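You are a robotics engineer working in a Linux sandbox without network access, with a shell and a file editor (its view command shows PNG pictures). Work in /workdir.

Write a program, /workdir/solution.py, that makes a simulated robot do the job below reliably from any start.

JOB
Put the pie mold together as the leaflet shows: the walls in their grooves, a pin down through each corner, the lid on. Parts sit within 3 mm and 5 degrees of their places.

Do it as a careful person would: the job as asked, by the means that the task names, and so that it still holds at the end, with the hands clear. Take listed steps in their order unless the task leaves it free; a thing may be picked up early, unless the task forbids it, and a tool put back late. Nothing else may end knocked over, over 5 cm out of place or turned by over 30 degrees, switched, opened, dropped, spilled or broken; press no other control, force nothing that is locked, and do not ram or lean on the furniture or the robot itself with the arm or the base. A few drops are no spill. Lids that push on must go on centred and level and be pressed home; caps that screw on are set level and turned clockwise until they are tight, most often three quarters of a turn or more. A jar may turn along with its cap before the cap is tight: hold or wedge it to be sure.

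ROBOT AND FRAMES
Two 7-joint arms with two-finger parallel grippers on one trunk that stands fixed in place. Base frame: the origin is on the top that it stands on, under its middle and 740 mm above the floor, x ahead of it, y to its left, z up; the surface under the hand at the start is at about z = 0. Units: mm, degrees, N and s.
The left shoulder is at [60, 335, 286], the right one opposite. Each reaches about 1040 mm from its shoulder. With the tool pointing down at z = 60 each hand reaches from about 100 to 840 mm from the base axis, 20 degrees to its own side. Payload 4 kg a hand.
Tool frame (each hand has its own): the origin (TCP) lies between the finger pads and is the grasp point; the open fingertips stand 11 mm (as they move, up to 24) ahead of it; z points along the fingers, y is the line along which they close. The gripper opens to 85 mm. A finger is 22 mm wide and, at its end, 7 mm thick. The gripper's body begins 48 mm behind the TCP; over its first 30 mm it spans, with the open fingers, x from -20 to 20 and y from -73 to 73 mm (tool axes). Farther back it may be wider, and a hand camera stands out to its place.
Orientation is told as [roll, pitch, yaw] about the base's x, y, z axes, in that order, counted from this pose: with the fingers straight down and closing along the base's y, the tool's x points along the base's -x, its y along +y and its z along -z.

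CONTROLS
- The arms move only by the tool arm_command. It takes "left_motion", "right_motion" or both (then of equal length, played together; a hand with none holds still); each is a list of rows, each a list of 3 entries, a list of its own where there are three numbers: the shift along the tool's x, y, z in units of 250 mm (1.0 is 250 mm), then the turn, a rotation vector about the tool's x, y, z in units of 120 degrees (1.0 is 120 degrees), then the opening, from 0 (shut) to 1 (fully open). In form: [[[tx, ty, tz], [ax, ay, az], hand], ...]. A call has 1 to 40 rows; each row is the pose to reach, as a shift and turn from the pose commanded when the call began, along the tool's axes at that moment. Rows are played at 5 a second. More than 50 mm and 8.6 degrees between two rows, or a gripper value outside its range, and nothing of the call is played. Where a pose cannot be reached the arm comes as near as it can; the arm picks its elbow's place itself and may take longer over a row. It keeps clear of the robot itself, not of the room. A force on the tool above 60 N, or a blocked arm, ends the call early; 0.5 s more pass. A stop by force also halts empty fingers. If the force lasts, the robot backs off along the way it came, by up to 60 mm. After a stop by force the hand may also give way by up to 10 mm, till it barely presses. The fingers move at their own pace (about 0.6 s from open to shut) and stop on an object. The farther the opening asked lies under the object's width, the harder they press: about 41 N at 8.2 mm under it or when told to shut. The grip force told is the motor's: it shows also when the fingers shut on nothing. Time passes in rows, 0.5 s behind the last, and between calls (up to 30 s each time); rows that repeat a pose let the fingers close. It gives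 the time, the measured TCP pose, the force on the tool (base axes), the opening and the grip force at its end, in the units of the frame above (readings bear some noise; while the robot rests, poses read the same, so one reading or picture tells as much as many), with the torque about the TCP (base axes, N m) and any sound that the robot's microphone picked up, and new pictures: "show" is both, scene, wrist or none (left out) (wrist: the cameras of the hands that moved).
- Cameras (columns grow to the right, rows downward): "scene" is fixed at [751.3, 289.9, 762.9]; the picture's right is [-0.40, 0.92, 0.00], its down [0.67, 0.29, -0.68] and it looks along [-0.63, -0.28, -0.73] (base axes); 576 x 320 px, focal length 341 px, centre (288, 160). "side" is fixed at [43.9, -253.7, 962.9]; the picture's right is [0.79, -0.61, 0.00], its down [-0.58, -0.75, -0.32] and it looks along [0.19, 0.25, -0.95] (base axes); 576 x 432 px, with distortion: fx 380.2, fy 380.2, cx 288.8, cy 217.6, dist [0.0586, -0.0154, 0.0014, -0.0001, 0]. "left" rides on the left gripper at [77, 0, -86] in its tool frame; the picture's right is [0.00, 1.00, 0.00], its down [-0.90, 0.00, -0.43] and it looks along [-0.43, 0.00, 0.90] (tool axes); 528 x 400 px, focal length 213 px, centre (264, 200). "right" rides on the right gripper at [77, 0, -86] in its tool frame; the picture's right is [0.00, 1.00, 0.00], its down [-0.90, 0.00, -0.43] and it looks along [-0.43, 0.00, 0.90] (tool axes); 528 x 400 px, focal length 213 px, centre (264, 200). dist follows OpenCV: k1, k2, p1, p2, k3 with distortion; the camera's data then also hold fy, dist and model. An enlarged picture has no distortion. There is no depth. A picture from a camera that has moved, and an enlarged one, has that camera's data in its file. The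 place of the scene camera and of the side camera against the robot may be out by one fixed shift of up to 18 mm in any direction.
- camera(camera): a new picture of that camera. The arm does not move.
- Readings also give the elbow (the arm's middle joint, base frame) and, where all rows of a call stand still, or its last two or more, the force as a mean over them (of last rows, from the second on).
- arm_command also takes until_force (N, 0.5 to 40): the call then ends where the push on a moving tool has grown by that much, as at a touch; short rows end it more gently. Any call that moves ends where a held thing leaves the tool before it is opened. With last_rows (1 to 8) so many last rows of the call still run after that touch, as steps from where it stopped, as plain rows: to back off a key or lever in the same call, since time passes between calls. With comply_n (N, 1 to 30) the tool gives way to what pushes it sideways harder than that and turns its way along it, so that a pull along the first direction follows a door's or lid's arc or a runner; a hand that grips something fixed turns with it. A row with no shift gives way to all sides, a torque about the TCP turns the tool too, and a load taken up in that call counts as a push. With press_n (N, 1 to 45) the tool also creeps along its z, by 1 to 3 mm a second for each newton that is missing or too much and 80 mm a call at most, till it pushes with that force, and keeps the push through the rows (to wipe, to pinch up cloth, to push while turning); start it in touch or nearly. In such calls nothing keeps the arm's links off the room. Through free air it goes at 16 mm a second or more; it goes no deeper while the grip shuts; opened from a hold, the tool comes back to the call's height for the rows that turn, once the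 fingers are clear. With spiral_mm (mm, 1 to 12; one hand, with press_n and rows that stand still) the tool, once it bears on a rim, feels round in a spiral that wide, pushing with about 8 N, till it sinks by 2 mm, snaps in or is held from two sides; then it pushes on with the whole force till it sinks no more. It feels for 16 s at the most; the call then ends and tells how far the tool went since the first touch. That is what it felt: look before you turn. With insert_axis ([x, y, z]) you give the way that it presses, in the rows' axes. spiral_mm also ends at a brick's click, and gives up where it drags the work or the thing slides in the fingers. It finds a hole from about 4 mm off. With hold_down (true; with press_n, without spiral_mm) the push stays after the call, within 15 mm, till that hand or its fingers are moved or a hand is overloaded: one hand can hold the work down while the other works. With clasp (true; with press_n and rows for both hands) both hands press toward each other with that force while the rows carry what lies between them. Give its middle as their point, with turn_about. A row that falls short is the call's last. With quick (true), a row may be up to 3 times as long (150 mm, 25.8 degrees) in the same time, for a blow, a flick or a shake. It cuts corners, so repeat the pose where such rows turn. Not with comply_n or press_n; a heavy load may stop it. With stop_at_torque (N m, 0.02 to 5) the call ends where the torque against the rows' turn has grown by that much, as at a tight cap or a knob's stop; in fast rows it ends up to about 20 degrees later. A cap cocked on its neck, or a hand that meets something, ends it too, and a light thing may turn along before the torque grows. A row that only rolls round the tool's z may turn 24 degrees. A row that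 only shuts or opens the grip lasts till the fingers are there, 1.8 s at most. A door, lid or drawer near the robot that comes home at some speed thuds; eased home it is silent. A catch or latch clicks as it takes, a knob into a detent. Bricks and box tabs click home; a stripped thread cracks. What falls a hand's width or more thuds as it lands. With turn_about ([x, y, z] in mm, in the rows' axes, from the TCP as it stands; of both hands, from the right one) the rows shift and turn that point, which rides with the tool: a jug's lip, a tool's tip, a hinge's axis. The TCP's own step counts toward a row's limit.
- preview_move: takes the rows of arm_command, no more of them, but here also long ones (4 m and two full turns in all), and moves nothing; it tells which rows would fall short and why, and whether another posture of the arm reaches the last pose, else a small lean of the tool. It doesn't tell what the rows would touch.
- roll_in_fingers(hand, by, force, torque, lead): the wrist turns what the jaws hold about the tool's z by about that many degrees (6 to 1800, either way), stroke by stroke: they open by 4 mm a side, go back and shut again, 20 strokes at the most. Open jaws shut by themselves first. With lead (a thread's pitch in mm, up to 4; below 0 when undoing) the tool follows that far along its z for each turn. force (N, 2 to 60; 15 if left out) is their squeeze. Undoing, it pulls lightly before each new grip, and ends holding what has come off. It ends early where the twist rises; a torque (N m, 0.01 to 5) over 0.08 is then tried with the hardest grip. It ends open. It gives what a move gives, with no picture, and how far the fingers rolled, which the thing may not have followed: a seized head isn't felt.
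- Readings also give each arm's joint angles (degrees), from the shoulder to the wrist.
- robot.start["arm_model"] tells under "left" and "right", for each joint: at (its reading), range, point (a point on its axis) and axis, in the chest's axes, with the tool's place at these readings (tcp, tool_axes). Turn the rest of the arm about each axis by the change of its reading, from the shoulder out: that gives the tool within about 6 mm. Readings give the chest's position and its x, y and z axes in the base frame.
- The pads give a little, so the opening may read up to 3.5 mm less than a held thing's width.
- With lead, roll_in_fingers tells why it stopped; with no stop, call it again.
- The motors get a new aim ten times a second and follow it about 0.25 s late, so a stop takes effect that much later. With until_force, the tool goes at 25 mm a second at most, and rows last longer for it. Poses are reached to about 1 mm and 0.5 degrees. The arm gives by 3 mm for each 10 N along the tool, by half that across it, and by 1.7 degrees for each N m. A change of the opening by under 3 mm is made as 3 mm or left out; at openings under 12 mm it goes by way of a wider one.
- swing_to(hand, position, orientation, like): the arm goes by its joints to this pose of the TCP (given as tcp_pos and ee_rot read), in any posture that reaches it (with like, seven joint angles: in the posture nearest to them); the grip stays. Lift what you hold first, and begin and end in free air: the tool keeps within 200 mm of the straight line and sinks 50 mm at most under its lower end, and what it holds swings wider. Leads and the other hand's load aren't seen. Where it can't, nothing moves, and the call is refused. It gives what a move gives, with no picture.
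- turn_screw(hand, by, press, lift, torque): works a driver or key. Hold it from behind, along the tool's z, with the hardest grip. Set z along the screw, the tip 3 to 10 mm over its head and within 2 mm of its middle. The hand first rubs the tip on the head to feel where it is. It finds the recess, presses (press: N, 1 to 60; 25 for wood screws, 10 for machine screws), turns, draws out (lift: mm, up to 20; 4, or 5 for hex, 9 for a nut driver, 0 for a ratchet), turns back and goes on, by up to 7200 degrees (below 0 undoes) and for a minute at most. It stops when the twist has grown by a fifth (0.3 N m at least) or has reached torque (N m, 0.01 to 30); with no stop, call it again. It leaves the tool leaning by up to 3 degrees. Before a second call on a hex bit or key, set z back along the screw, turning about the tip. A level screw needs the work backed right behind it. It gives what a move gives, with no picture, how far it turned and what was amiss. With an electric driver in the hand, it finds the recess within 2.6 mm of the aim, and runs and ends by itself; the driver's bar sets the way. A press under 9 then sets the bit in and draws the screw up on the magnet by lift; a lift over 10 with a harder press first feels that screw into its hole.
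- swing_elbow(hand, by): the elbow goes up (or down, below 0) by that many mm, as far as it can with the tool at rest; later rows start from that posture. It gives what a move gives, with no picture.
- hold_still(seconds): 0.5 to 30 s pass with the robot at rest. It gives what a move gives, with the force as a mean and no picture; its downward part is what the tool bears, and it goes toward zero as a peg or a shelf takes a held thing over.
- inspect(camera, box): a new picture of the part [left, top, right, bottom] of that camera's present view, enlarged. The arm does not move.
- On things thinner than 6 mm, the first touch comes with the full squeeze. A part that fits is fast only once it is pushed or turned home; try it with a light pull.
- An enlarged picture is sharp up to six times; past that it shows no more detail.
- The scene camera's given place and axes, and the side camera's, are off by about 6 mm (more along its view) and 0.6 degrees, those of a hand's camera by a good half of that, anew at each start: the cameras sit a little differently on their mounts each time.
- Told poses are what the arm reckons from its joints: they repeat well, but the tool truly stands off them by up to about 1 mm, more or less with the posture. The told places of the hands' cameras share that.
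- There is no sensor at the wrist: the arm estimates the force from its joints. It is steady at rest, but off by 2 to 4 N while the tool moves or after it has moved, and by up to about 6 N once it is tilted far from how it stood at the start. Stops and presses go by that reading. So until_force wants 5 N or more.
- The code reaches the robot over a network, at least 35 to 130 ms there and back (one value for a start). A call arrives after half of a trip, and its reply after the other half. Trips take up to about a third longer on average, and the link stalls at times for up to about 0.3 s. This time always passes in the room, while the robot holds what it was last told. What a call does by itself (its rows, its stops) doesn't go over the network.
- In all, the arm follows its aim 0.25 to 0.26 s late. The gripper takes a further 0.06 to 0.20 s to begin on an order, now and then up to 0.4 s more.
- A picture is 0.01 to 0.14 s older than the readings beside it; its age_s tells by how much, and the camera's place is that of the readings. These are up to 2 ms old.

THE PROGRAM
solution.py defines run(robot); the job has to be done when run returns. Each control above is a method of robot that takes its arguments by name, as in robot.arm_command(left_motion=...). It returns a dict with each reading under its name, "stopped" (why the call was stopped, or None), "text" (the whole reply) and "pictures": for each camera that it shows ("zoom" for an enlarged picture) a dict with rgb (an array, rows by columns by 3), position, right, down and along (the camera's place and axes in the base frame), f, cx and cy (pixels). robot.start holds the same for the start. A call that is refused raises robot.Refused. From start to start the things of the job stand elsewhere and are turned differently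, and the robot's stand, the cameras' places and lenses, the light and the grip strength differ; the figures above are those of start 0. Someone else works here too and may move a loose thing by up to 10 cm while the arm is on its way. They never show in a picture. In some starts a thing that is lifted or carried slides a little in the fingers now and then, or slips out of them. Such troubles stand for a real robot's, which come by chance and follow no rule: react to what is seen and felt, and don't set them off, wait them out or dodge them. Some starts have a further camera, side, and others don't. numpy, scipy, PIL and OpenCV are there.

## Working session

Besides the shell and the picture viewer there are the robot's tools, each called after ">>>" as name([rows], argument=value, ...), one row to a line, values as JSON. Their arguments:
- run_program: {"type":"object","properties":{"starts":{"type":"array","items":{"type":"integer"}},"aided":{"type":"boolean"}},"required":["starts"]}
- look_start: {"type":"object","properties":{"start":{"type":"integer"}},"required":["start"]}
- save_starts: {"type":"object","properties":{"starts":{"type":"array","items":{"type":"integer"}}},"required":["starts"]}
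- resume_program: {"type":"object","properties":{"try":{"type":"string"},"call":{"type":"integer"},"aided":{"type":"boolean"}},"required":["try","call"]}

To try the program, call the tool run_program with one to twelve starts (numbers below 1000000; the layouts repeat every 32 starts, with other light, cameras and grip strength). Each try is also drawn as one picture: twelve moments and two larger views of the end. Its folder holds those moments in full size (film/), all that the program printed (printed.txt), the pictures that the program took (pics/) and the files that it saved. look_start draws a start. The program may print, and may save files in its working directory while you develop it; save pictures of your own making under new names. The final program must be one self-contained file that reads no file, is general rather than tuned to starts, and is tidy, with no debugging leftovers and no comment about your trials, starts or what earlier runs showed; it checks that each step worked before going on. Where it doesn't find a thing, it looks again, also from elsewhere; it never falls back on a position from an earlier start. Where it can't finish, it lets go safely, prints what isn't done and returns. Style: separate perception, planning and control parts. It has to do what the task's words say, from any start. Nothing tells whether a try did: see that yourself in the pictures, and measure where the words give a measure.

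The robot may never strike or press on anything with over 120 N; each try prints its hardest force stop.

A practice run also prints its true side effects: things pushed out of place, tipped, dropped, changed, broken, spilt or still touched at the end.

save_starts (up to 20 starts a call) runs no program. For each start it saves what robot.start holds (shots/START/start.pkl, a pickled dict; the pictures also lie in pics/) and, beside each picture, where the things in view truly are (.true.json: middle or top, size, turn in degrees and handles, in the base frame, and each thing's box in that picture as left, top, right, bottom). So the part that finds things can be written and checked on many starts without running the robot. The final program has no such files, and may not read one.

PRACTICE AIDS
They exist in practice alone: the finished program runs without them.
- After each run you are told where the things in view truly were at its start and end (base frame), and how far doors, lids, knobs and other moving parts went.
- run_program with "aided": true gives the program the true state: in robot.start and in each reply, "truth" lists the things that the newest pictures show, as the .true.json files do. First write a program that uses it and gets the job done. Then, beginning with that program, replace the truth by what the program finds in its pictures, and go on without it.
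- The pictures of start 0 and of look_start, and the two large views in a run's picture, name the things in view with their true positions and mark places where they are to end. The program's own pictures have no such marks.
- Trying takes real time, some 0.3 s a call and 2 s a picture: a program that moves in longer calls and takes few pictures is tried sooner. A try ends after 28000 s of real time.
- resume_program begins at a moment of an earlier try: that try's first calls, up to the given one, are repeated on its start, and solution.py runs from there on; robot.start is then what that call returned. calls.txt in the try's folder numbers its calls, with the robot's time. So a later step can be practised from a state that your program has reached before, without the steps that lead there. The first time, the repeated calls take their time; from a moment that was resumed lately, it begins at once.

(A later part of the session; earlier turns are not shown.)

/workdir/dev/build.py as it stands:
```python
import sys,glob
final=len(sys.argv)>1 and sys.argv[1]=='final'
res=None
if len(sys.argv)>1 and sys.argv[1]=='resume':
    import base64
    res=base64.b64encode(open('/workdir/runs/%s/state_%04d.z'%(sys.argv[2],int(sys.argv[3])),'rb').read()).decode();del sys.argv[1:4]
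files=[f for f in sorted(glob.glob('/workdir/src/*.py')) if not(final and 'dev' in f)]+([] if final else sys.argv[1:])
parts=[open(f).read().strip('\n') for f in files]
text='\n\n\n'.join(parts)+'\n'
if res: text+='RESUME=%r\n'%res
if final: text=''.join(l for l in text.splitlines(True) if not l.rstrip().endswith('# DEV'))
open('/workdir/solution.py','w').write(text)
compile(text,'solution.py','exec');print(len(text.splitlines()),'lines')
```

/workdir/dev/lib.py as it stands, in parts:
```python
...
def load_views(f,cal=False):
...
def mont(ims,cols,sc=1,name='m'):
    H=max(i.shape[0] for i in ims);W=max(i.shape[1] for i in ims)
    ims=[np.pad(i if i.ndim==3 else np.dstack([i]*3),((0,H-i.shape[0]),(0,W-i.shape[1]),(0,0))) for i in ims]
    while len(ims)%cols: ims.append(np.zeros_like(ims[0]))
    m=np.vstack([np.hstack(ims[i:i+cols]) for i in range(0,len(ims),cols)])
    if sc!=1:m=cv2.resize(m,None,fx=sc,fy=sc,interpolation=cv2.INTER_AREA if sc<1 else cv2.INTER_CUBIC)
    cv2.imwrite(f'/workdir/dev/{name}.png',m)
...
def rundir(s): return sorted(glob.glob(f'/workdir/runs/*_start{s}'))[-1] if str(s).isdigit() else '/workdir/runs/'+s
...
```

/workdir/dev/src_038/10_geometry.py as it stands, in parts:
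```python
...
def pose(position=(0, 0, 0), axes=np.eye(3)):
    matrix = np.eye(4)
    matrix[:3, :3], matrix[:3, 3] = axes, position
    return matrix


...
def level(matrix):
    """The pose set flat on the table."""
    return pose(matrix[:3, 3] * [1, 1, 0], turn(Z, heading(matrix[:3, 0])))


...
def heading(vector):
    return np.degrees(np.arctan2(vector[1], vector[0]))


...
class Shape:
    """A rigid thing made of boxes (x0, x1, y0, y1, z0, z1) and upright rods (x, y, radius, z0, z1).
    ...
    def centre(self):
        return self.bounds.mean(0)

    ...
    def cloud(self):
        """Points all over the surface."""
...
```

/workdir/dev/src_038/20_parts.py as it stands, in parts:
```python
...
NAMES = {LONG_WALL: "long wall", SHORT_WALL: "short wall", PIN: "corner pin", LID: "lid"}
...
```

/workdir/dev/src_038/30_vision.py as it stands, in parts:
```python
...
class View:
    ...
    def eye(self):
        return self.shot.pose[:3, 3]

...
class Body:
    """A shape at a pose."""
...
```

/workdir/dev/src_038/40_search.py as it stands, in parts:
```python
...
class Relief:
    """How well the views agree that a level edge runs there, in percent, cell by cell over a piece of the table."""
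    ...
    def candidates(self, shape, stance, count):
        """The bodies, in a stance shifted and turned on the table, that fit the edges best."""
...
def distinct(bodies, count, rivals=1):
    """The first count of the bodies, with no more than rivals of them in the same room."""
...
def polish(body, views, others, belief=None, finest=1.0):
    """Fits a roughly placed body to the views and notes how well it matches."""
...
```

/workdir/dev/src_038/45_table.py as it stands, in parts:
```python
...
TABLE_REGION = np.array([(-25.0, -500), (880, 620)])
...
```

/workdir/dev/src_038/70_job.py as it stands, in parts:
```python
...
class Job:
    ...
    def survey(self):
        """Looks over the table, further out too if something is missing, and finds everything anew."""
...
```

>>> run_program(starts=[210,211,212,213,214,215,216,217,218,219], aided=false)

```text
start 210: the program ran to its end; ended at 1055 s after 767 calls; force stops 0; side effects: none; picture: runs/038_start210/film.png
truly, at the start (base frame, mm): pie mold base middle [482.0, 58.0, 4.0], turned -170.0 degrees; long mold wall middle [582.0, 39.0, 33.0], turned -93.0 degrees; short mold wall middle [131.0, 173.0, 33.0], turned 152.0 degrees; long mold wall middle [801.0, -33.0, 41.0], turned -168.0 degrees; short mold wall middle [209.0, 58.0, 41.0], turned -90.0 degrees; corner pin middle [672.0, 106.0, 42.0], turned 179.0 degrees; corner pin middle [671.0, 41.0, 42.0], turned 179.0 degrees; corner pin middle [321.0, 89.0, 42.0], turned 180.0 degrees; corner pin middle [321.0, 24.0, 42.0], turned -180.0 degrees; pie mold lid middle [245.0, -57.0, 24.0], turned 180.0 degrees; leaflet middle [498.0, -246.0, 133.0], turned 172.0 degrees; mold parts board middle [250.0, 5.0,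 17.0], turned 180.0 degrees; mold parts board middle [740.0, 35.0, 17.0], turned 179.0 degrees
truly, at the end (base frame, mm): pie mold base middle [482.0, 58.0, 4.0], turned -170.0 degrees; long mold wall middle [475.0, 98.0, 37.0], turned -171.0 degrees; short mold wall middle [561.0, 71.0, 37.0], turned 100.0 degrees; long mold wall middle [488.0, 18.0, 37.0], turned 10.0 degrees; short mold wall middle [402.0, 45.0, 37.0], turned -81.0 degrees; corner pin middle [558.0, 116.0, 54.0], turned 128.0 degrees; corner pin middle [572.0, 28.0, 54.0], turned -142.0 degrees; corner pin middle [390.0, 88.0, 54.0], turned -170.0 degrees; corner pin middle [405.0, 0.0, 54.0], turned 160.0 degrees; pie mold lid middle [481.0, 57.0, 79.0], turned -170.0 degrees; mold parts board middle [250.0, 5.0, 17.0], turned 180.0 degrees; leaflet middle [498.0, -246.0, 133.0], turned 172.0 degrees; mold parts board middle [740.0, 36.0, 17.0], turned 179.0 degrees
setback: the left arm was stopped: stopped in row 12 (left hand): the held thing left the tool; the commanded pose is now the measured one
the pie mold is together

start 211: the program ran to its end; ended at 1008 s after 713 calls; force stops 0; side effects: none; picture: runs/038_start211/film.png
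truly, at the start (base frame, mm): pie mold base middle [262.0, 14.0, 4.0], turned -89.0 degrees; long mold wall middle [377.0, 181.0, 41.0], turned 92.0 degrees; short mold wall middle [330.0, -278.0, 41.0], turned 80.0 degrees; long mold wall middle [307.0, 408.0, 12.0], turned 19.0 degrees; short mold wall middle [258.0, -343.0, 7.0], turned 24.0 degrees; corner pin middle [226.0, 190.0, 42.0], turned -90.0 degrees; corner pin middle [291.0, 191.0, 42.0], turned -90.0 degrees; corner pin middle [211.0, -129.0, 42.0], turned -90.0 degrees; corner pin middle [276.0, -129.0, 42.0], turned -90.0 degrees; pie mold lid middle [374.0, -58.0, 21.0], turned -90.0 degrees; leaflet middle [548.0, -44.0, 133.0], turned -83.0 degrees; mold parts board middle [295.0, 260.0, 17.0], turned -90.0 degrees; mold parts board middle [295.0, -200.0, 17.0], turned -90.0 degrees; chocolate cookie middle [844.0, 79.0, 119.0], turned -96.0 degrees; cherry cookie middle [850.0, -11.0, 119.0], turned -78.0 degrees
truly, at the end (base frame, mm): pie mold base middle [262.0, 15.0, 4.0], turned -89.0 degrees; long mold wall middle [302.0, 15.0, 37.0], turned 91.0 degrees; short mold wall middle [260.0, 96.0, 37.0], turned -180.0 degrees; long mold wall middle [221.0, 14.0, 37.0], turned -89.0 degrees; short mold wall middle [263.0, -67.0, 37.0], turned 1.0 degrees; corner pin middle [215.0, 100.0, 54.0], turned -90.0 degrees; corner pin middle [305.0, 101.0, 54.0], turned -58.0 degrees; corner pin middle [218.0, -71.0, 54.0], turned -90.0 degrees; corner pin middle [307.0, -70.0, 54.0], turned -91.0 degrees; pie mold lid middle [262.0, 14.0, 79.0], turned -89.0 degrees; leaflet middle [548.0, -44.0, 133.0], turned -83.0 degrees; mold parts board middle [295.0, -200.0, 17.0], turned -90.0 degrees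; mold parts board middle [295.0, 260.0, 17.0], turned -90.0 degrees
the pie mold is together

start 212: the program ran to its end; ended at 887 s after 681 calls; force stops 0; side effects: none; picture: runs/038_start212/film.png
truly, at the start (base frame, mm): pie mold base middle [252.0, 100.0, 4.0], turned -87.0 degrees; long mold wall middle [385.0, 249.0, 41.0], turned 89.0 degrees; short mold wall middle [195.0, -283.0, 33.0], turned 177.0 degrees; long mold wall middle [295.0, 369.0, 41.0], turned 0.0 degrees; short mold wall middle [113.0, -166.0, 33.0], turned 97.0 degrees; corner pin middle [226.0, 240.0, 42.0], turned -90.0 degrees; corner pin middle [291.0, 241.0, 42.0], turned -90.0 degrees; corner pin middle [211.0, -79.0, 42.0], turned -90.0 degrees; corner pin middle [276.0, -79.0, 42.0], turned -90.0 degrees; pie mold lid middle [357.0, -155.0, 24.0], turned -90.0 degrees; leaflet middle [528.0, 55.0, 133.0], turned -93.0 degrees; mold parts board middle [295.0, -150.0, 17.0], turned -90.0 degrees; mold parts board middle [295.0, 310.0, 17.0], turned -90.0 degrees; chip cookie middle [857.0, -50.0, 119.0], turned -83.0 degrees; sweet bun middle [872.0, -17.0, 284.0]; sweet bun middle [857.0, 109.0, 286.0]
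truly, at the end (base frame, mm): pie mold base middle [252.0, 100.0, 4.0], turned -87.0 degrees; long mold wall middle [293.0, 101.0, 37.0], turned 93.0 degrees; short mold wall middle [248.0, 181.0, 37.0], turned -178.0 degrees; long mold wall middle [211.0, 98.0, 37.0], turned -87.0 degrees; short mold wall middle [256.0, 19.0, 37.0], turned 3.0 degrees; corner pin middle [203.0, 184.0, 54.0], turned -87.0 degrees; corner pin middle [293.0, 187.0, 54.0], turned -88.0 degrees; corner pin middle [211.0, 13.0, 54.0], turned -86.0 degrees; corner pin middle [300.0, 17.0, 54.0], turned -89.0 degrees; pie mold lid middle [251.0, 100.0, 79.0], turned -87.0 degrees; leaflet middle [528.0, 55.0, 133.0], turned -93.0 degrees; mold parts board middle [295.0, -150.0, 17.0], turned -90.0 degrees; mold parts board middle [295.0, 310.0, 17.0], turned -90.0 degrees
the pie mold is together

start 213: the program ran to its end; ended at 1911 s after 1377 calls; force stops 0; side effects: none; picture: runs/038_start213/film.png
truly, at the start (base frame, mm): pie mold base middle [195.0, 76.0, 4.0], turned -93.0 degrees; long mold wall middle [245.0, 304.0, 41.0], turned 0.0 degrees; short mold wall middle [96.0, -165.0, 7.0], turned -119.0 degrees; long mold wall middle [245.0, 369.0, 41.0], turned 0.0 degrees; short mold wall middle [190.0, -286.0, 33.0], turned -33.0 degrees; corner pin middle [176.0, 241.0, 42.0], turned -90.0 degrees; corner pin middle [241.0, 241.0, 42.0], turned -90.0 degrees; corner pin middle [161.0, -79.0, 42.0], turned -90.0 degrees; corner pin middle [226.0, -79.0, 42.0], turned -90.0 degrees; pie mold lid middle [307.0, -155.0, 24.0], turned -90.0 degrees; leaflet middle [494.0, 73.0, 133.0], turned -85.0 degrees; chocolate cookie middle [794.0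, 129.0, 119.0], turned -96.0 degrees; mold parts board middle [245.0, 310.0, 17.0], turned -90.0 degrees; mold parts board middle [245.0, -150.0, 17.0], turned -90.0 degrees; cherry cookie middle [800.0, 39.0, 119.0], turned -78.0 degrees; chip cookie middle [807.0, -50.0, 119.0], turned -83.0 degrees
truly, at the end (base frame, mm): pie mold base middle [195.0, 76.0, 4.0], turned -93.0 degrees; long mold wall middle [236.0, 74.0, 37.0], turned 86.0 degrees; short mold wall middle [200.0, 157.0, 37.0], turned 176.0 degrees; long mold wall middle [155.0, 78.0, 37.0], turned -94.0 degrees; short mold wall middle [190.0, -5.0, 37.0], turned -3.0 degrees; corner pin middle [245.0, 158.0, 54.0], turned -35.0 degrees; corner pin middle [156.0, 163.0, 54.0], turned -78.0 degrees; corner pin middle [145.0, -7.0, 54.0], turned -93.0 degrees; corner pin middle [234.0, -12.0, 54.0], turned -78.0 degrees; pie mold lid middle [196.0, 76.0, 79.0], turned -94.0 degrees; mold parts board middle [245.0, -150.0, 17.0], turned -90.0 degrees; leaflet middle [494.0, 73.0, 133.0], turned -85.0 degrees; mold parts board middle [241.0, 322.0, 17.0], turned -87.0 degrees
setback: the left arm was stopped: stopped in row 4 (left hand): the held thing left the tool; the commanded pose is now the measured one
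setback: the right arm was stopped: stopped in row 11 (right hand): the held thing left the tool; the commanded pose is now the measured one
setback: the right arm was stopped: stopped in row 7 (right hand): the held thing left the tool; the commanded pose is now the measured one
setback: the fingers missed a corner pin
setback: the fingers met something at a corner pin
setback: the fingers missed a corner pin
setback: the fingers missed a corner pin
the pie mold is together

start 214: the program ran to its end; ended at 945 s after 669 calls; force stops 0; side effects: none; picture: runs/038_start214/film.png
truly, at the start (base frame, mm): pie mold base middle [267.0, 79.0, 4.0], turned -75.0 degrees; long mold wall middle [295.0, 304.0, 41.0], turned 0.0 degrees; short mold wall middle [101.0, -187.0, 33.0], turned 47.0 degrees; long mold wall middle [301.0, 353.0, 41.0], turned 171.0 degrees; short mold wall middle [321.0, -283.0, 33.0], turned -176.0 degrees; corner pin middle [226.0, 241.0, 42.0], turned -90.0 degrees; corner pin middle [291.0, 241.0, 42.0], turned -90.0 degrees; corner pin middle [211.0, -79.0, 42.0], turned -90.0 degrees; corner pin middle [276.0, -79.0, 42.0], turned -90.0 degrees; pie mold lid middle [361.0, -202.0, 24.0], turned -7.0 degrees; leaflet middle [523.0, 87.0, 133.0], turned -88.0 degrees; mold parts board middle [295.0, -150.0, 17.0], turned -90.0 degrees; mold parts board middle [295.0, 310.0, 17.0], turned -90.0 degrees; chip cookie middle [857.0, -50.0, 119.0], turned -83.0 degrees; sweet bun middle [872.0, -17.0, 284.0]; sweet bun middle [857.0, 109.0, 286.0]
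truly, at the end (base frame, mm): pie mold base middle [267.0, 79.0, 4.0], turned -75.0 degrees; long mold wall middle [228.0, 68.0, 37.0], turned -76.0 degrees; short mold wall middle [287.0, 0.0, 37.0], turned 15.0 degrees; long mold wall middle [306.0, 89.0, 37.0], turned 104.0 degrees; short mold wall middle [247.0, 157.0, 37.0], turned -165.0 degrees; corner pin middle [202.0, 149.0, 54.0], turned -105.0 degrees; corner pin middle [290.0, 172.0, 54.0], turned -72.0 degrees; corner pin middle [332.0, 8.0, 54.0], turned -47.0 degrees; corner pin middle [245.0, -15.0, 54.0], turned -105.0 degrees; pie mold lid middle [266.0, 79.0, 79.0], turned 105.0 degrees; leaflet middle [523.0, 87.0, 133.0], turned -88.0 degrees; mold parts board middle [295.0, -150.0, 17.0], turned -90.0 degrees; mold parts board middle [295.0, 310.0, 17.0], turned -90.0 degrees
the pie mold is together

start 215: the program ran to its end; ended at 973 s after 688 calls; force stops 0; side effects: none; picture: runs/038_start215/film.png
truly, at the start (base frame, mm): pie mold base middle [230.0, 72.0, 4.0], turned -93.0 degrees; long mold wall middle [377.0, 215.0, 41.0], turned -97.0 degrees; short mold wall middle [242.0, -189.0, 41.0], turned -3.0 degrees; long mold wall middle [268.0, 482.0, 10.0], turned -144.0 degrees; short mold wall middle [297.0, -286.0, 33.0], turned -31.0 degrees; corner pin middle [226.0, 240.0, 42.0], turned -90.0 degrees; corner pin middle [291.0, 241.0, 42.0], turned -90.0 degrees; corner pin middle [211.0, -79.0, 42.0], turned -90.0 degrees; corner pin middle [276.0, -79.0, 42.0], turned -90.0 degrees; pie mold lid middle [357.0, -155.0, 24.0], turned -90.0 degrees; leaflet middle [523.0, 26.0, 133.0], turned -90.0 degrees; mold parts board middle [295.0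, -150.0, 17.0], turned -90.0 degrees; mold parts board middle [295.0, 310.0, 17.0], turned -90.0 degrees; sweet bun middle [857.0, 109.0, 286.0]
truly, at the end (base frame, mm): pie mold base middle [230.0, 72.0, 4.0], turned -93.0 degrees; long mold wall middle [189.0, 75.0, 37.0], turned -94.0 degrees; short mold wall middle [224.0, -8.0, 37.0], turned -4.0 degrees; long mold wall middle [270.0, 70.0, 37.0], turned 87.0 degrees; short mold wall middle [235.0, 153.0, 37.0], turned 177.0 degrees; corner pin middle [190.0, 160.0, 54.0], turned 87.0 degrees; corner pin middle [279.0, 155.0, 54.0], turned -62.0 degrees; corner pin middle [179.0, -10.0, 54.0], turned -124.0 degrees; corner pin middle [268.0, -16.0, 54.0], turned -95.0 degrees; pie mold lid middle [229.0, 72.0, 79.0], turned -94.0 degrees; mold parts board middle [295.0, -150.0, 17.0], turned -90.0 degrees; leaflet middle [523.0, 26.0, 133.0], turned -90.0 degrees; mold parts board middle [295.0, 310.0, 17.0], turned -90.0 degrees
the pie mold is together

start 216: the program ran to its end; ended at 1265 s after 902 calls; force stops 0; side effects: none; picture: runs/038_start216/film.png
truly, at the start (base frame, mm): pie mold base middle [254.0, 22.0, 4.0], turned -92.0 degrees; long mold wall middle [295.0, 254.0, 41.0], turned 0.0 degrees; short mold wall middle [245.0, -206.0, 41.0], turned 0.0 degrees; long mold wall middle [357.0, 373.0, 33.0], turned -7.0 degrees; short mold wall middle [143.0, -246.0, 7.0], turned -129.0 degrees; corner pin middle [226.0, 191.0, 42.0], turned -90.0 degrees; corner pin middle [291.0, 191.0, 42.0], turned -90.0 degrees; corner pin middle [211.0, -129.0, 42.0], turned -90.0 degrees; corner pin middle [276.0, -129.0, 42.0], turned -90.0 degrees; pie mold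 lid middle [357.0, -205.0, 24.0], turned -90.0 degrees; leaflet middle [548.0, 37.0, 133.0], turned -82.0 degrees; mold parts board middle [295.0, 260.0, 17.0], turned -90.0 degrees; mold parts board middle [295.0, -200.0, 17.0], turned -90.0 degrees; sweet bun middle [857.0, 59.0, 286.0]; chocolate cookie middle [844.0, 79.0, 119.0], turned -96.0 degrees; cherry cookie middle [850.0, -11.0, 119.0], turned -78.0 degrees
truly, at the end (base frame, mm): pie mold base middle [254.0, 22.0, 4.0], turned -92.0 degrees; long mold wall middle [295.0, 21.0, 37.0], turned 88.0 degrees; short mold wall middle [252.0, -59.0, 37.0], turned -2.0 degrees; long mold wall middle [214.0, 23.0, 37.0], turned -92.0 degrees; short mold wall middle [257.0, 103.0, 37.0], turned 178.0 degrees; corner pin middle [213.0, 108.0, 54.0], turned -62.0 degrees; corner pin middle [301.0, 105.0, 54.0], turned -62.0 degrees; corner pin middle [207.0, -62.0, 54.0], turned -153.0 degrees; corner pin middle [296.0, -65.0, 54.0], turned -122.0 degrees; pie mold lid middle [254.0, 21.0, 79.0], turned -92.0 degrees; mold parts board middle [289.0, -224.0, 17.0], turned -85.0 degrees; leaflet middle [548.0, 37.0, 133.0], turned -82.0 degrees; mold parts board middle [295.0, 260.0, 17.0], turned -90.0 degrees
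setback: the fingers missed a short wall
setback: the fingers missed a short wall
the pie mold is together

start 217: the program ran to its end; ended at 1022 s after 749 calls; force stops 0; side effects: none; picture: runs/038_start217/film.png
truly, at the start (base frame, mm): pie mold base middle [253.0, 91.0, 4.0], turned -82.0 degrees; long mold wall middle [295.0, 304.0, 41.0], turned 0.0 degrees; short mold wall middle [180.0, -182.0, 39.0], turned -172.0 degrees; long mold wall middle [391.0, 395.0, 41.0], turned 167.0 degrees; short mold wall middle [320.0, -242.0, 41.0], turned 59.0 degrees; corner pin middle [226.0, 241.0, 42.0], turned -90.0 degrees; corner pin middle [291.0, 241.0, 42.0], turned -90.0 degrees; corner pin middle [211.0, -79.0, 42.0], turned -90.0 degrees; corner pin middle [276.0, -79.0, 42.0], turned -90.0 degrees; pie mold lid middle [373.0, -35.0, 23.0], turned -90.0 degrees; leaflet middle [546.0, 83.0, 133.0], turned -95.0 degrees; mold parts board middle [295.0, 310.0, 17.0], turned -90.0 degrees; mold parts board middle [295.0, -150.0, 17.0], turned -90.0 degrees; sweet bun middle [857.0, 109.0, 286.0]; chocolate cookie middle [844.0, 129.0, 119.0], turned -96.0 degrees
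truly, at the end (base frame, mm): pie mold base middle [253.0, 91.0, 4.0], turned -82.0 degrees; long mold wall middle [213.0, 85.0, 37.0], turned -82.0 degrees; short mold wall middle [242.0, 171.0, 37.0], turned -172.0 degrees; long mold wall middle [293.0, 97.0, 37.0], turned 98.0 degrees; short mold wall middle [264.0, 11.0, 37.0], turned 8.0 degrees; corner pin middle [197.0, 169.0, 54.0], turned -82.0 degrees; corner pin middle [285.0, 182.0, 54.0], turned -82.0 degrees; corner pin middle [221.0, 1.0, 54.0], turned -82.0 degrees; corner pin middle [309.0, 13.0, 54.0], turned -81.0 degrees; pie mold lid middle [254.0, 91.0, 79.0], turned -82.0 degrees; leaflet middle [546.0, 83.0, 133.0], turned -95.0 degrees; mold parts board middle [295.0, 310.0, 17.0], turned -90.0 degrees; mold parts board middle [295.0, -150.0, 17.0], turned -90.0 degrees
setback: the fingers missed a lid
the pie mold is together

start 218: the program ran to its end; ended at 879 s after 658 calls; force stops 0; side effects: none; picture: runs/038_start218/film.png
truly, at the start (base frame, mm): pie mold base middle [201.0, 139.0, 4.0], turned -97.0 degrees; long mold wall middle [245.0, 354.0, 41.0], turned 0.0 degrees; short mold wall middle [154.0, -119.0, 41.0], turned -173.0 degrees; long mold wall middle [300.0, 476.0, 33.0], turned -3.0 degrees; short mold wall middle [74.0, -197.0, 33.0], turned -32.0 degrees; corner pin middle [176.0, 291.0, 42.0], turned -90.0 degrees; corner pin middle [241.0, 291.0, 42.0], turned -90.0 degrees; corner pin middle [161.0, -29.0, 42.0], turned -90.0 degrees; corner pin middle [226.0, -29.0, 42.0], turned -90.0 degrees; pie mold lid middle [307.0, -105.0, 24.0], turned -90.0 degrees; leaflet middle [496.0, 148.0, 133.0], turned -83.0 degrees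; mold parts board middle [245.0, -100.0, 17.0], turned -90.0 degrees; mold parts board middle [245.0, 360.0, 17.0], turned -90.0 degrees; cherry cookie middle [800.0, 90.0, 119.0], turned -78.0 degrees
truly, at the end (base frame, mm): pie mold base middle [201.0, 139.0, 4.0], turned -97.0 degrees; long mold wall middle [160.0, 145.0, 37.0], turned -98.0 degrees; short mold wall middle [190.0, 59.0, 37.0], turned -7.0 degrees; long mold wall middle [241.0, 135.0, 37.0], turned 83.0 degrees; short mold wall middle [211.0, 220.0, 37.0], turned 173.0 degrees; corner pin middle [167.0, 230.0, 54.0], turned -97.0 degrees; corner pin middle [255.0, 219.0, 54.0], turned -37.0 degrees; corner pin middle [146.0, 61.0, 54.0], turned -68.0 degrees; corner pin middle [234.0, 49.0, 54.0], turned -98.0 degrees; pie mold lid middle [201.0, 141.0, 79.0], turned -97.0 degrees; mold parts board middle [245.0, -100.0, 17.0], turned -90.0 degrees; leaflet middle [496.0, 148.0, 133.0], turned -83.0 degrees; mold parts board middle [245.0, 360.0, 17.0], turned -90.0 degrees
the pie mold is together

start 219: the program ran to its end; ended at 876 s after 674 calls; force stops 0; side effects: none; picture: runs/038_start219/film.png
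truly, at the start (base frame, mm): pie mold base middle [260.0, 86.0, 4.0], turned -75.0 degrees; long mold wall middle [388.0, 239.0, 41.0], turned 86.0 degrees; short mold wall middle [245.0, -156.0, 41.0], turned 0.0 degrees; long mold wall middle [343.0, 439.0, 33.0], turned 0.0 degrees; short mold wall middle [92.0, -182.0, 33.0], turned -114.0 degrees; corner pin middle [226.0, 240.0, 42.0], turned -90.0 degrees; corner pin middle [291.0, 241.0, 42.0], turned -90.0 degrees; corner pin middle [211.0, -79.0, 42.0], turned -90.0 degrees; corner pin middle [276.0, -79.0, 42.0], turned -90.0 degrees; pie mold lid middle [390.0, -203.0, 24.0], turned -6.0 degrees; leaflet middle [541.0, 102.0, 133.0], turned -92.0 degrees; mold parts board middle [295.0, 310.0, 17.0], turned -90.0 degrees; mold parts board middle [295.0, -150.0, 17.0], turned -90.0 degrees; chip cookie middle [857.0, -50.0, 119.0], turned -83.0 degrees
truly, at the end (base frame, mm): pie mold base middle [260.0, 86.0, 4.0], turned -75.0 degrees; long mold wall middle [299.0, 97.0, 37.0], turned 105.0 degrees; short mold wall middle [281.0, 7.0, 37.0], turned 15.0 degrees; long mold wall middle [221.0, 75.0, 37.0], turned -75.0 degrees; short mold wall middle [240.0, 164.0, 37.0], turned -165.0 degrees; corner pin middle [196.0, 156.0, 54.0], turned -165.0 degrees; corner pin middle [282.0, 180.0, 54.0], turned -74.0 degrees; corner pin middle [239.0, -8.0, 54.0], turned -105.0 degrees; corner pin middle [325.0, 15.0, 54.0], turned -76.0 degrees; pie mold lid middle [259.0, 87.0, 79.0], turned 105.0 degrees; mold parts board middle [295.0, -150.0, 17.0], turned -90.0 degrees; leaflet middle [541.0, 102.0, 133.0], turned -92.0 degrees; mold parts board middle [295.0, 310.0, 17.0], turned -90.0 degrees
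the pie mold is together
```

```bash
cd /workdir; cp solution.py dev/solution_038.py; ls runs/038_start216 runs/038_start216/film | head -40; ls runs/038_start216/pics | wc -l; ls runs/038_start216/pics | tail -4
```

```text
runs/038_start216:
calls.txt
film
film.png
pics
printed.txt
solution.py

runs/038_start216/film:
00_0s.png
01_41s.png
02_96s.png
03_158s.png
04_222s.png
05_316s.png
06_435s.png
07_602s.png
08_788s.png
09_972s.png
10_1140s.png
11_1265s.png
414
952_zoom.json
952_zoom.png
957_zoom.json
957_zoom.png
```

View /workdir/runs/038_start216/film.png

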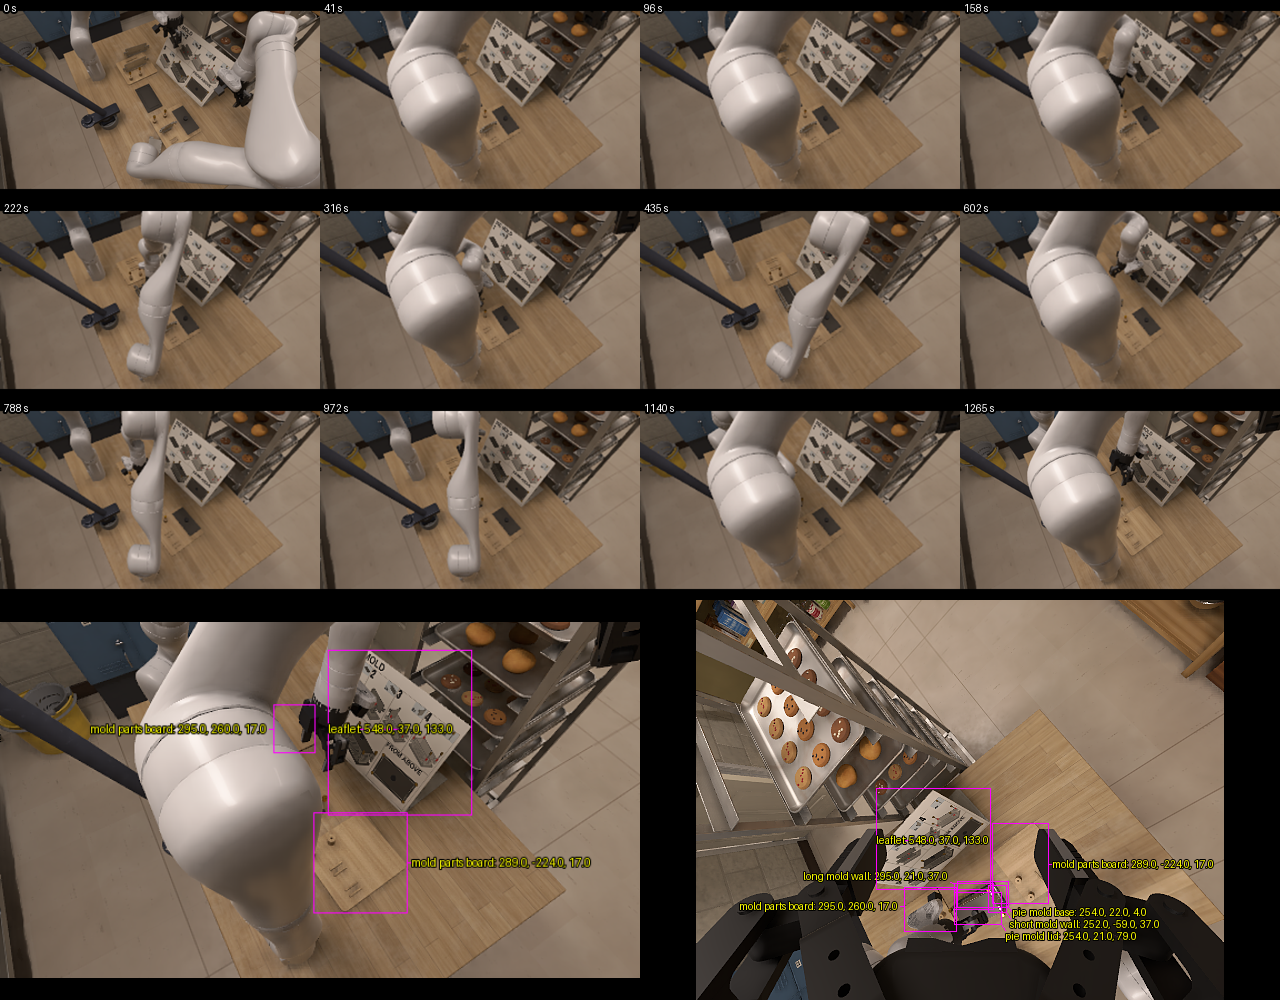

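```bash
cd /workdir; python dev/build.py; cat > dev/measure.py <<'EOF'
import re,sys,numpy as np
# paste of "truly, at the end" lines on stdin
for line in sys.stdin:
    it=re.findall(r'(pie mold base|long mold wall|short mold wall|corner pin|pie mold lid) middle \[([^\]]*)\], turned (-?[\d.]+)',line)
    if not it: continue
    P=[(n,np.array(eval(c)),float(y)) for n,c,y in it];b=[p for p in P if 'base' in p[0]][0]
    a=np.radians(b[2]);R=np.array([[np.cos(a),np.sin(a)],[-np.sin(a),np.cos(a)]])
    G={'long mold wall':(0,40.6,37),'short mold wall':(80.9,0,37),'corner pin':(84.25,44.25,54),'pie mold lid':(0,0,79)}
    e=[];t=[]
    for n,c,y in P:
        if n in G:
            e.append(np.linalg.norm(np.r_[np.abs(R@(c-b[1])[:2]),c[2]]-G[n]))
            if 'pin' not in n: t.append(abs((y-b[2]+45)%90-45))
    print(line[:4],len(e),'parts; worst %.1f mm, %.0f deg'%(max(e),max(t)))
EOF
python dev/measure.py <<'EOF'
210 pie mold base middle [482.0, 58.0, 4.0], turned -170.0 degrees; long mold wall middle [475.0, 98.0, 37.0], turned -171.0 degrees; short mold wall middle [561.0, 71.0, 37.0], turned 100.0 degrees; long mold wall middle [488.0, 18.0, 37.0], turned 10.0 degrees; short mold wall middle [402.0, 45.0, 37.0], turned -81.0 degrees; corner pin middle [558.0, 116.0, 54.0], turned 128.0 degrees; corner pin middle [572.0, 28.0, 54.0], turned -142.0 degrees; corner pin middle [390.0, 88.0, 54.0], turned -170.0 degrees; corner pin middle [405.0, 0.0, 54.0], turned 160.0 degrees; pie mold lid middle [481.0, 57.0, 79.0], turned -170.0 degrees
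218 pie mold base middle [201.0, 139.0, 4.0], turned -97.0 degrees; long mold wall middle [160.0, 145.0, 37.0], turned -98.0 degrees; short mold wall middle [190.0, 59.0, 37.0], turned -7.0 degrees; long mold wall middle [241.0, 135.0, 37.0], turned 83.0 degrees; short mold wall middle [211.0, 220.0, 37.0], turned 173.0 degrees; corner pin middle [167.0, 230.0, 54.0], turned -97.0 degrees; corner pin middle [255.0, 219.0, 54.0], turned -37.0 degrees; corner pin middle [146.0, 61.0, 54.0], turned -68.0 degrees; corner pin middle [234.0, 49.0, 54.0], turned -98.0 degrees; pie mold lid middle [201.0, 141.0, 79.0], turned -97.0 degrees
EOF
```

```text
2570 lines
210  9 parts; worst 1.7 mm, 1 deg
218  9 parts; worst 2.0 mm, 1 deg
```

>>> run_program(starts=[213,216,217], aided=true)

```text
start 213: the program ran to its end; ended at 968 s after 691 calls; force stops 0; side effects: none; picture: runs/039_start213/film.png
truly, at the start (base frame, mm): pie mold base middle [195.0, 76.0, 4.0], turned -93.0 degrees; long mold wall middle [245.0, 304.0, 41.0], turned 0.0 degrees; short mold wall middle [96.0, -165.0, 7.0], turned -119.0 degrees; long mold wall middle [245.0, 369.0, 41.0], turned 0.0 degrees; short mold wall middle [190.0, -286.0, 33.0], turned -33.0 degrees; corner pin middle [176.0, 241.0, 42.0], turned -90.0 degrees; corner pin middle [241.0, 241.0, 42.0], turned -90.0 degrees; corner pin middle [161.0, -79.0, 42.0], turned -90.0 degrees; corner pin middle [226.0, -79.0, 42.0], turned -90.0 degrees; pie mold lid middle [307.0, -155.0, 24.0], turned -90.0 degrees; leaflet middle [494.0, 73.0, 133.0], turned -85.0 degrees; chocolate cookie middle [794.0, 129.0, 119.0], turned -96.0 degrees; mold parts board middle [245.0, 310.0, 17.0], turned -90.0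 degrees; mold parts board middle [245.0, -150.0, 17.0], turned -90.0 degrees; cherry cookie middle [800.0, 39.0, 119.0], turned -78.0 degrees; chip cookie middle [807.0, -50.0, 119.0], turned -83.0 degrees
truly, at the end (base frame, mm): pie mold base middle [195.0, 76.0, 4.0], turned -93.0 degrees; long mold wall middle [236.0, 73.0, 37.0], turned 86.0 degrees; short mold wall middle [200.0, 157.0, 37.0], turned 176.0 degrees; long mold wall middle [154.0, 79.0, 37.0], turned -93.0 degrees; short mold wall middle [190.0, -5.0, 37.0], turned -4.0 degrees; corner pin middle [156.0, 165.0, 54.0], turned -94.0 degrees; corner pin middle [245.0, 157.0, 54.0], turned -44.0 degrees; corner pin middle [146.0, -6.0, 54.0], turned -93.0 degrees; corner pin middle [234.0, -12.0, 54.0], turned -94.0 degrees; pie mold lid middle [196.0, 76.0, 79.0], turned -93.0 degrees; mold parts board middle [245.0, -150.0, 17.0], turned -90.0 degrees; leaflet middle [494.0, 73.0, 133.0], turned -85.0 degrees; mold parts board middle [245.0, 309.0, 17.0], turned -90.0 degrees
the pie mold is together

start 216: the program ran to its end; ended at 1131 s after 804 calls; force stops 0; side effects: none; picture: runs/039_start216/film.png
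truly, at the start (base frame, mm): pie mold base middle [254.0, 22.0, 4.0], turned -92.0 degrees; long mold wall middle [295.0, 254.0, 41.0], turned 0.0 degrees; short mold wall middle [245.0, -206.0, 41.0], turned 0.0 degrees; long mold wall middle [357.0, 373.0, 33.0], turned -7.0 degrees; short mold wall middle [143.0, -246.0, 7.0], turned -129.0 degrees; corner pin middle [226.0, 191.0, 42.0], turned -90.0 degrees; corner pin middle [291.0, 191.0, 42.0], turned -90.0 degrees; corner pin middle [211.0, -129.0, 42.0], turned -90.0 degrees; corner pin middle [276.0, -129.0, 42.0], turned -90.0 degrees; pie mold lid middle [357.0, -205.0, 24.0], turned -90.0 degrees; leaflet middle [548.0, 37.0, 133.0], turned -82.0 degrees; mold parts board middle [295.0, 260.0, 17.0], turned -90.0 degrees; mold parts board middle [295.0, -200.0, 17.0], turned -90.0 degrees; sweet bun middle [857.0, 59.0, 286.0]; chocolate cookie middle [844.0, 79.0, 119.0], turned -96.0 degrees; cherry cookie middle [850.0, -11.0, 119.0], turned -78.0 degrees
truly, at the end (base frame, mm): pie mold base middle [254.0, 22.0, 4.0], turned -92.0 degrees; long mold wall middle [295.0, 21.0, 37.0], turned 88.0 degrees; short mold wall middle [252.0, -59.0, 37.0], turned -1.0 degrees; long mold wall middle [213.0, 23.0, 37.0], turned -92.0 degrees; short mold wall middle [257.0, 103.0, 37.0], turned 178.0 degrees; corner pin middle [212.0, 108.0, 54.0], turned -62.0 degrees; corner pin middle [302.0, 106.0, 54.0], turned -62.0 degrees; corner pin middle [207.0, -62.0, 54.0], turned -90.0 degrees; corner pin middle [297.0, -64.0, 54.0], turned -87.0 degrees; pie mold lid middle [255.0, 22.0, 79.0], turned -92.0 degrees; mold parts board middle [308.0, -203.0, 17.0], turned -86.0 degrees; leaflet middle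 [548.0, 37.0, 133.0], turned -82.0 degrees; mold parts board middle [295.0, 260.0, 17.0], turned -90.0 degrees
setback: the fingers missed a short wall
the pie mold is together

start 217: the program ran to its end; ended at 944 s after 691 calls; force stops 0; side effects: none; picture: runs/039_start217/film.png
truly, at the start (base frame, mm): pie mold base middle [253.0, 91.0, 4.0], turned -82.0 degrees; long mold wall middle [295.0, 304.0, 41.0], turned 0.0 degrees; short mold wall middle [180.0, -182.0, 39.0], turned -172.0 degrees; long mold wall middle [391.0, 395.0, 41.0], turned 167.0 degrees; short mold wall middle [320.0, -242.0, 41.0], turned 59.0 degrees; corner pin middle [226.0, 241.0, 42.0], turned -90.0 degrees; corner pin middle [291.0, 241.0, 42.0], turned -90.0 degrees; corner pin middle [211.0, -79.0, 42.0], turned -90.0 degrees; corner pin middle [276.0, -79.0, 42.0], turned -90.0 degrees; pie mold lid middle [373.0, -35.0, 23.0], turned -90.0 degrees; leaflet middle [546.0, 83.0, 133.0], turned -95.0 degrees; mold parts board middle [295.0, 310.0, 17.0], turned -90.0 degrees; mold parts board middle [295.0, -150.0, 17.0], turned -90.0 degrees; sweet bun middle [857.0, 109.0, 286.0]; chocolate cookie middle [844.0, 129.0, 119.0], turned -96.0 degrees
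truly, at the end (base frame, mm): pie mold base middle [254.0, 90.0, 4.0], turned -82.0 degrees; long mold wall middle [213.0, 83.0, 37.0], turned -82.0 degrees; short mold wall middle [241.0, 170.0, 37.0], turned -171.0 degrees; long mold wall middle [293.0, 96.0, 37.0], turned 98.0 degrees; short mold wall middle [265.0, 10.0, 37.0], turned 8.0 degrees; corner pin middle [196.0, 167.0, 54.0], turned -81.0 degrees; corner pin middle [284.0, 181.0, 54.0], turned -80.0 degrees; corner pin middle [221.0, -1.0, 54.0], turned -81.0 degrees; corner pin middle [310.0, 13.0, 54.0], turned -81.0 degrees; pie mold lid middle [253.0, 91.0, 79.0], turned -81.0 degrees; leaflet middle [546.0, 83.0, 133.0], turned -95.0 degrees; mold parts board middle [295.0, -150.0, 17.0], turned -90.0 degrees; mold parts board middle [295.0, 310.0, 17.0], turned -90.0 degrees
the pie mold is together
```

```bash
cd /workdir; W=200 dev/L 216 | grep -B14 -A3 'SETBACK' | cut -c1-200; W=200 dev/L 216 | grep -E 'fit short|grip|drag|exit' | cut -c1-150; grep -B6 SETBACK runs/039_start216/log.txt | grep snap; grep 'snap' runs/039_start216/log.txt | grep hover | head
```

```text
267 mold 0.69 base 0.00 [253.7 21.1 4.] yaw=88.2 lean=0.3 <[-0.3 -0.9 -0.] 0 t0>
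267 rel [0.48 -0.15 7.19 -0.23 0.16 -0.15]
272 feel False [0.5 0.4 3.7] [-1.4 1.5 7.4]
272 left 0.2
285 sits long 0.61 [213.1 22.6 36.7] yaw=88.2 lean=0.7 <[0.1 -0.4 -0.3] 0 t0> [-0.5 -0. -0.2] 0.2
285 sits long 0.57 [294.5 19.9 35.6] yaw=-91.8 lean=0.5 <[-0.5 -1.1 -1.4] 0 t0> [-0.3 -0.1 -0.9] 0.9
285 sits short 0.64 [251.2 -59.2 36.5] yaw=178.6 lean=0.7 <[-0.8 -0.2 -0.5] -0 t0> [-0.5 0.1 -0.4] 0.4
285 fit short 0.52 [142.2 -246.9 7.7] yaw=50.8 lean=78.9 <[-0.8 -0.9 0.7] -0 t80> left 17.2
293 refresh short 0.64 [142.8 -246.4 7.3] yaw=50.9 lean=80.1 <[-0.2 -0.4 0.3] -0 t80>
299 hover short 0.62 [142.7 -246.2 6.6] yaw=50.8 lean=79.7 <[-0.3 -0.2 -0.4] -0 t80>
299 final short 0.67 [142.8 -246.3 7.2] yaw=50.9 lean=80.0 <[-0.2 -0.3 0.2] -0 t80>
301 feel False [0.1 0.3 -0.9] [0.9 0.6 0.6]
306 feel False [2.1 -3. 6.3] [2.7 -1. 9.7]
308 grip left 6.4 [-5.2 4.4 22.7]
309 SETBACK the fingers missed a short wall 
366 search mold [(np.float64(0.6268730844708387), array([253.73, 21.09, 35.53]))]
366 find ['lid 0.70 [366.7 -204.9 23.9] yaw=93.5 lean=0.3 <[-1.3 -0.9 -0.1] 1 t0>']
366 find ['pin 0.83 [226.7 190.4 42.] yaw=0.0 lean=0.4 <[0.7 -0.6 -0.] 0 t2>', 'pin 0.80 [289.9 190.7 42.] yaw=-0.1 lean=2.2 <[-1.1 -0.3 -0.] 0 t2>', 'pin 0.80 [218. -137.5 42.3] yaw=-0.5 lean=4.8 <[-
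81 grip left 2.9 [-0.8 0.6 1.1]
81 exit [0. 0. 9.]
149 grip right 2.9 [0.2 -0.7 0.2]
149 exit [0. 0. 9.]
197 fit short 0.53 [244.5 -206.9 42.] yaw=-179.9 lean=0.6 <[-0.5 -0.9 1.] 0 t0> left 2.9
219 grip left 2.9 [-1. -0.1 0.7]
219 exit [0. 0. 9.]
285 fit short 0.52 [142.2 -246.9 7.7] yaw=50.8 lean=78.9 <[-0.8 -0.9 0.7] -0 t80> left 17.2
308 grip left 6.4 [-5.2 4.4 22.7]
374 fit short 0.51 [162.5 -273.7 7.9] yaw=46.3 lean=80.7 <[-1.5 0.3 -0.1] -1 t84> left 17.5
394 grip left 65.9 [-0.2 1.2 3.3]
394 exit [0. 0. 9.]
406 fit short 0.43 [390. -30.6 9.4] yaw=89.8 lean=89.8 <[-3. -0.6 2.4] -0 t80> left 3.2
426 grip left 76.0 [0.7 0.6 2.9]
426 exit [0. 0. 9.]
442 grip right 2.9 [1.6 -1.2 1.2]
535 grip right 13.6 [0.3 -0.2 -0.4]
537 exit [0. 0. 9.]
593 grip right 13.6 [0.7 -0.7 -0.1]
595 exit [0. 0. 9.]
649 grip right 13.6 [-1.1 -1.3 0.1]
651 exit [0. 0. 9.]
706 grip right 13.6 [-0.5 -0.4 -0.8]
708 exit [0. 0. 9.]
764 grip right 24.0 [0.1 -1.5 -0.2]
764 exit [0. 0. 9.]
 299  48    snap 24 hover
  75  23    snap 3 hover
 143  28    snap 9 hover
 213  36    snap 15 hover
 299  48    snap 24 hover
 388  65    snap 28 hover
 420  90    snap 30 hover
 529 119    snap 40 hover
 586 134    snap 46 hover
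 640 143    snap 52 hover
 699 150    snap 58 hover
```

```bash
cd /workdir; cat > dev/t_board.py <<'EOF'
exec(open('/workdir/dev/lib.py').read())
BOARD=Shape([(-105,105,-100,100,0,8)],bevel=1.0,spacing=8.0)
ims=[]
fs=[sorted(glob.glob(rundir(r)+'/*survey.pkl'))[0] for r in ('039_start216','039_start213','039_start217','036_start152','036_start153','036_start154','036_start155','036_start156','036_start157','036_start158','031_start146','031_start147')]
for f in fs:
    views,ex=load_views(f)
    bodies=[Body(globals()[n],p) for n,p,m in ex['bodies']]
    t0=time.time()
    found=[]
    relief=Relief(views,TABLE_REGION,bodies)
    g=relief.candidates(BOARD,np.eye(4),8)
    g=[polish(b,views,bodies) for b in g];g.sort(key=lambda b:-b.match);g=distinct(g,4)
    T=[t for t in ex['truth'] if 'board' in t['name']]
    print(f[14:26],'%.1fs'%(time.time()-t0),[('%.2f'%b.match,int(min(np.linalg.norm(b.centre[:2]-t['centre'][:2]) for t in T)),int(heading(b.pose[:3,0]))) for b in g])
    e=relief.level(1).max(0)
    im=np.dstack([np.clip(e.astype(int)*5,0,255).astype(np.uint8)]*3);im[e>20]=(0,255,255)
    for b in bodies:
        if b.shape in NAMES:
            c=((b.cloud[:,:2]-TABLE_REGION[0])/3).astype(int);im[c[:,1].clip(0,im.shape[0]-1),c[:,0].clip(0,im.shape[1]-1)]=(255,0,0)
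    ims.append(im[30:350,:220] if '146' not in f else im[30:350,80:300])
print(T[0])
mont(ims,6,1)
EOF
python dev/t_board.py
```

```text
039_start216 2.3s [('0.71', 0, -179), ('0.63', 1, 0)]
039_start213 2.2s [('0.69', 1, 0), ('0.65', 1, 179), ('0.32', 209, 90)]
039_start217 2.5s [('0.69', 0, 179), ('0.69', 0, 0), ('0.30', 204, 90)]
036_start152 2.4s [('0.71', 0, 0), ('0.61', 0, 0)]
036_start153 2.4s [('0.66', 0, 0), ('0.64', 0, 179), ('0.29', 204, -89)]
036_start154 2.2s [('0.65', 1, 0), ('0.58', 0, 179)]
036_start155 2.1s [('0.71', 2, 179), ('0.70', 0, 179)]
036_start156 2.2s [('0.76', 0, 0), ('0.65', 0, 179)]
036_start157 2.1s [('0.72', 0, 0), ('0.68', 0, 0), ('0.24', 204, 90)]
036_start158 2.3s [('0.72', 1, 0), ('0.69', 1, 0), ('0.30', 204, 90)]
031_start146 2.2s [('0.62', 0, -89), ('0.59', 1, -90)]
031_start147 2.5s [('0.75', 0, 0), ('0.71', 1, 179)]
{'name': 'mold parts board', 'centre': [295.0, -200.0, 17.0], 'size': [200.0, 210.0, 34.0], 'yaw': -90.0, 'tilt': 0, 'foot_top_z': [0.0, 34.0]}
```

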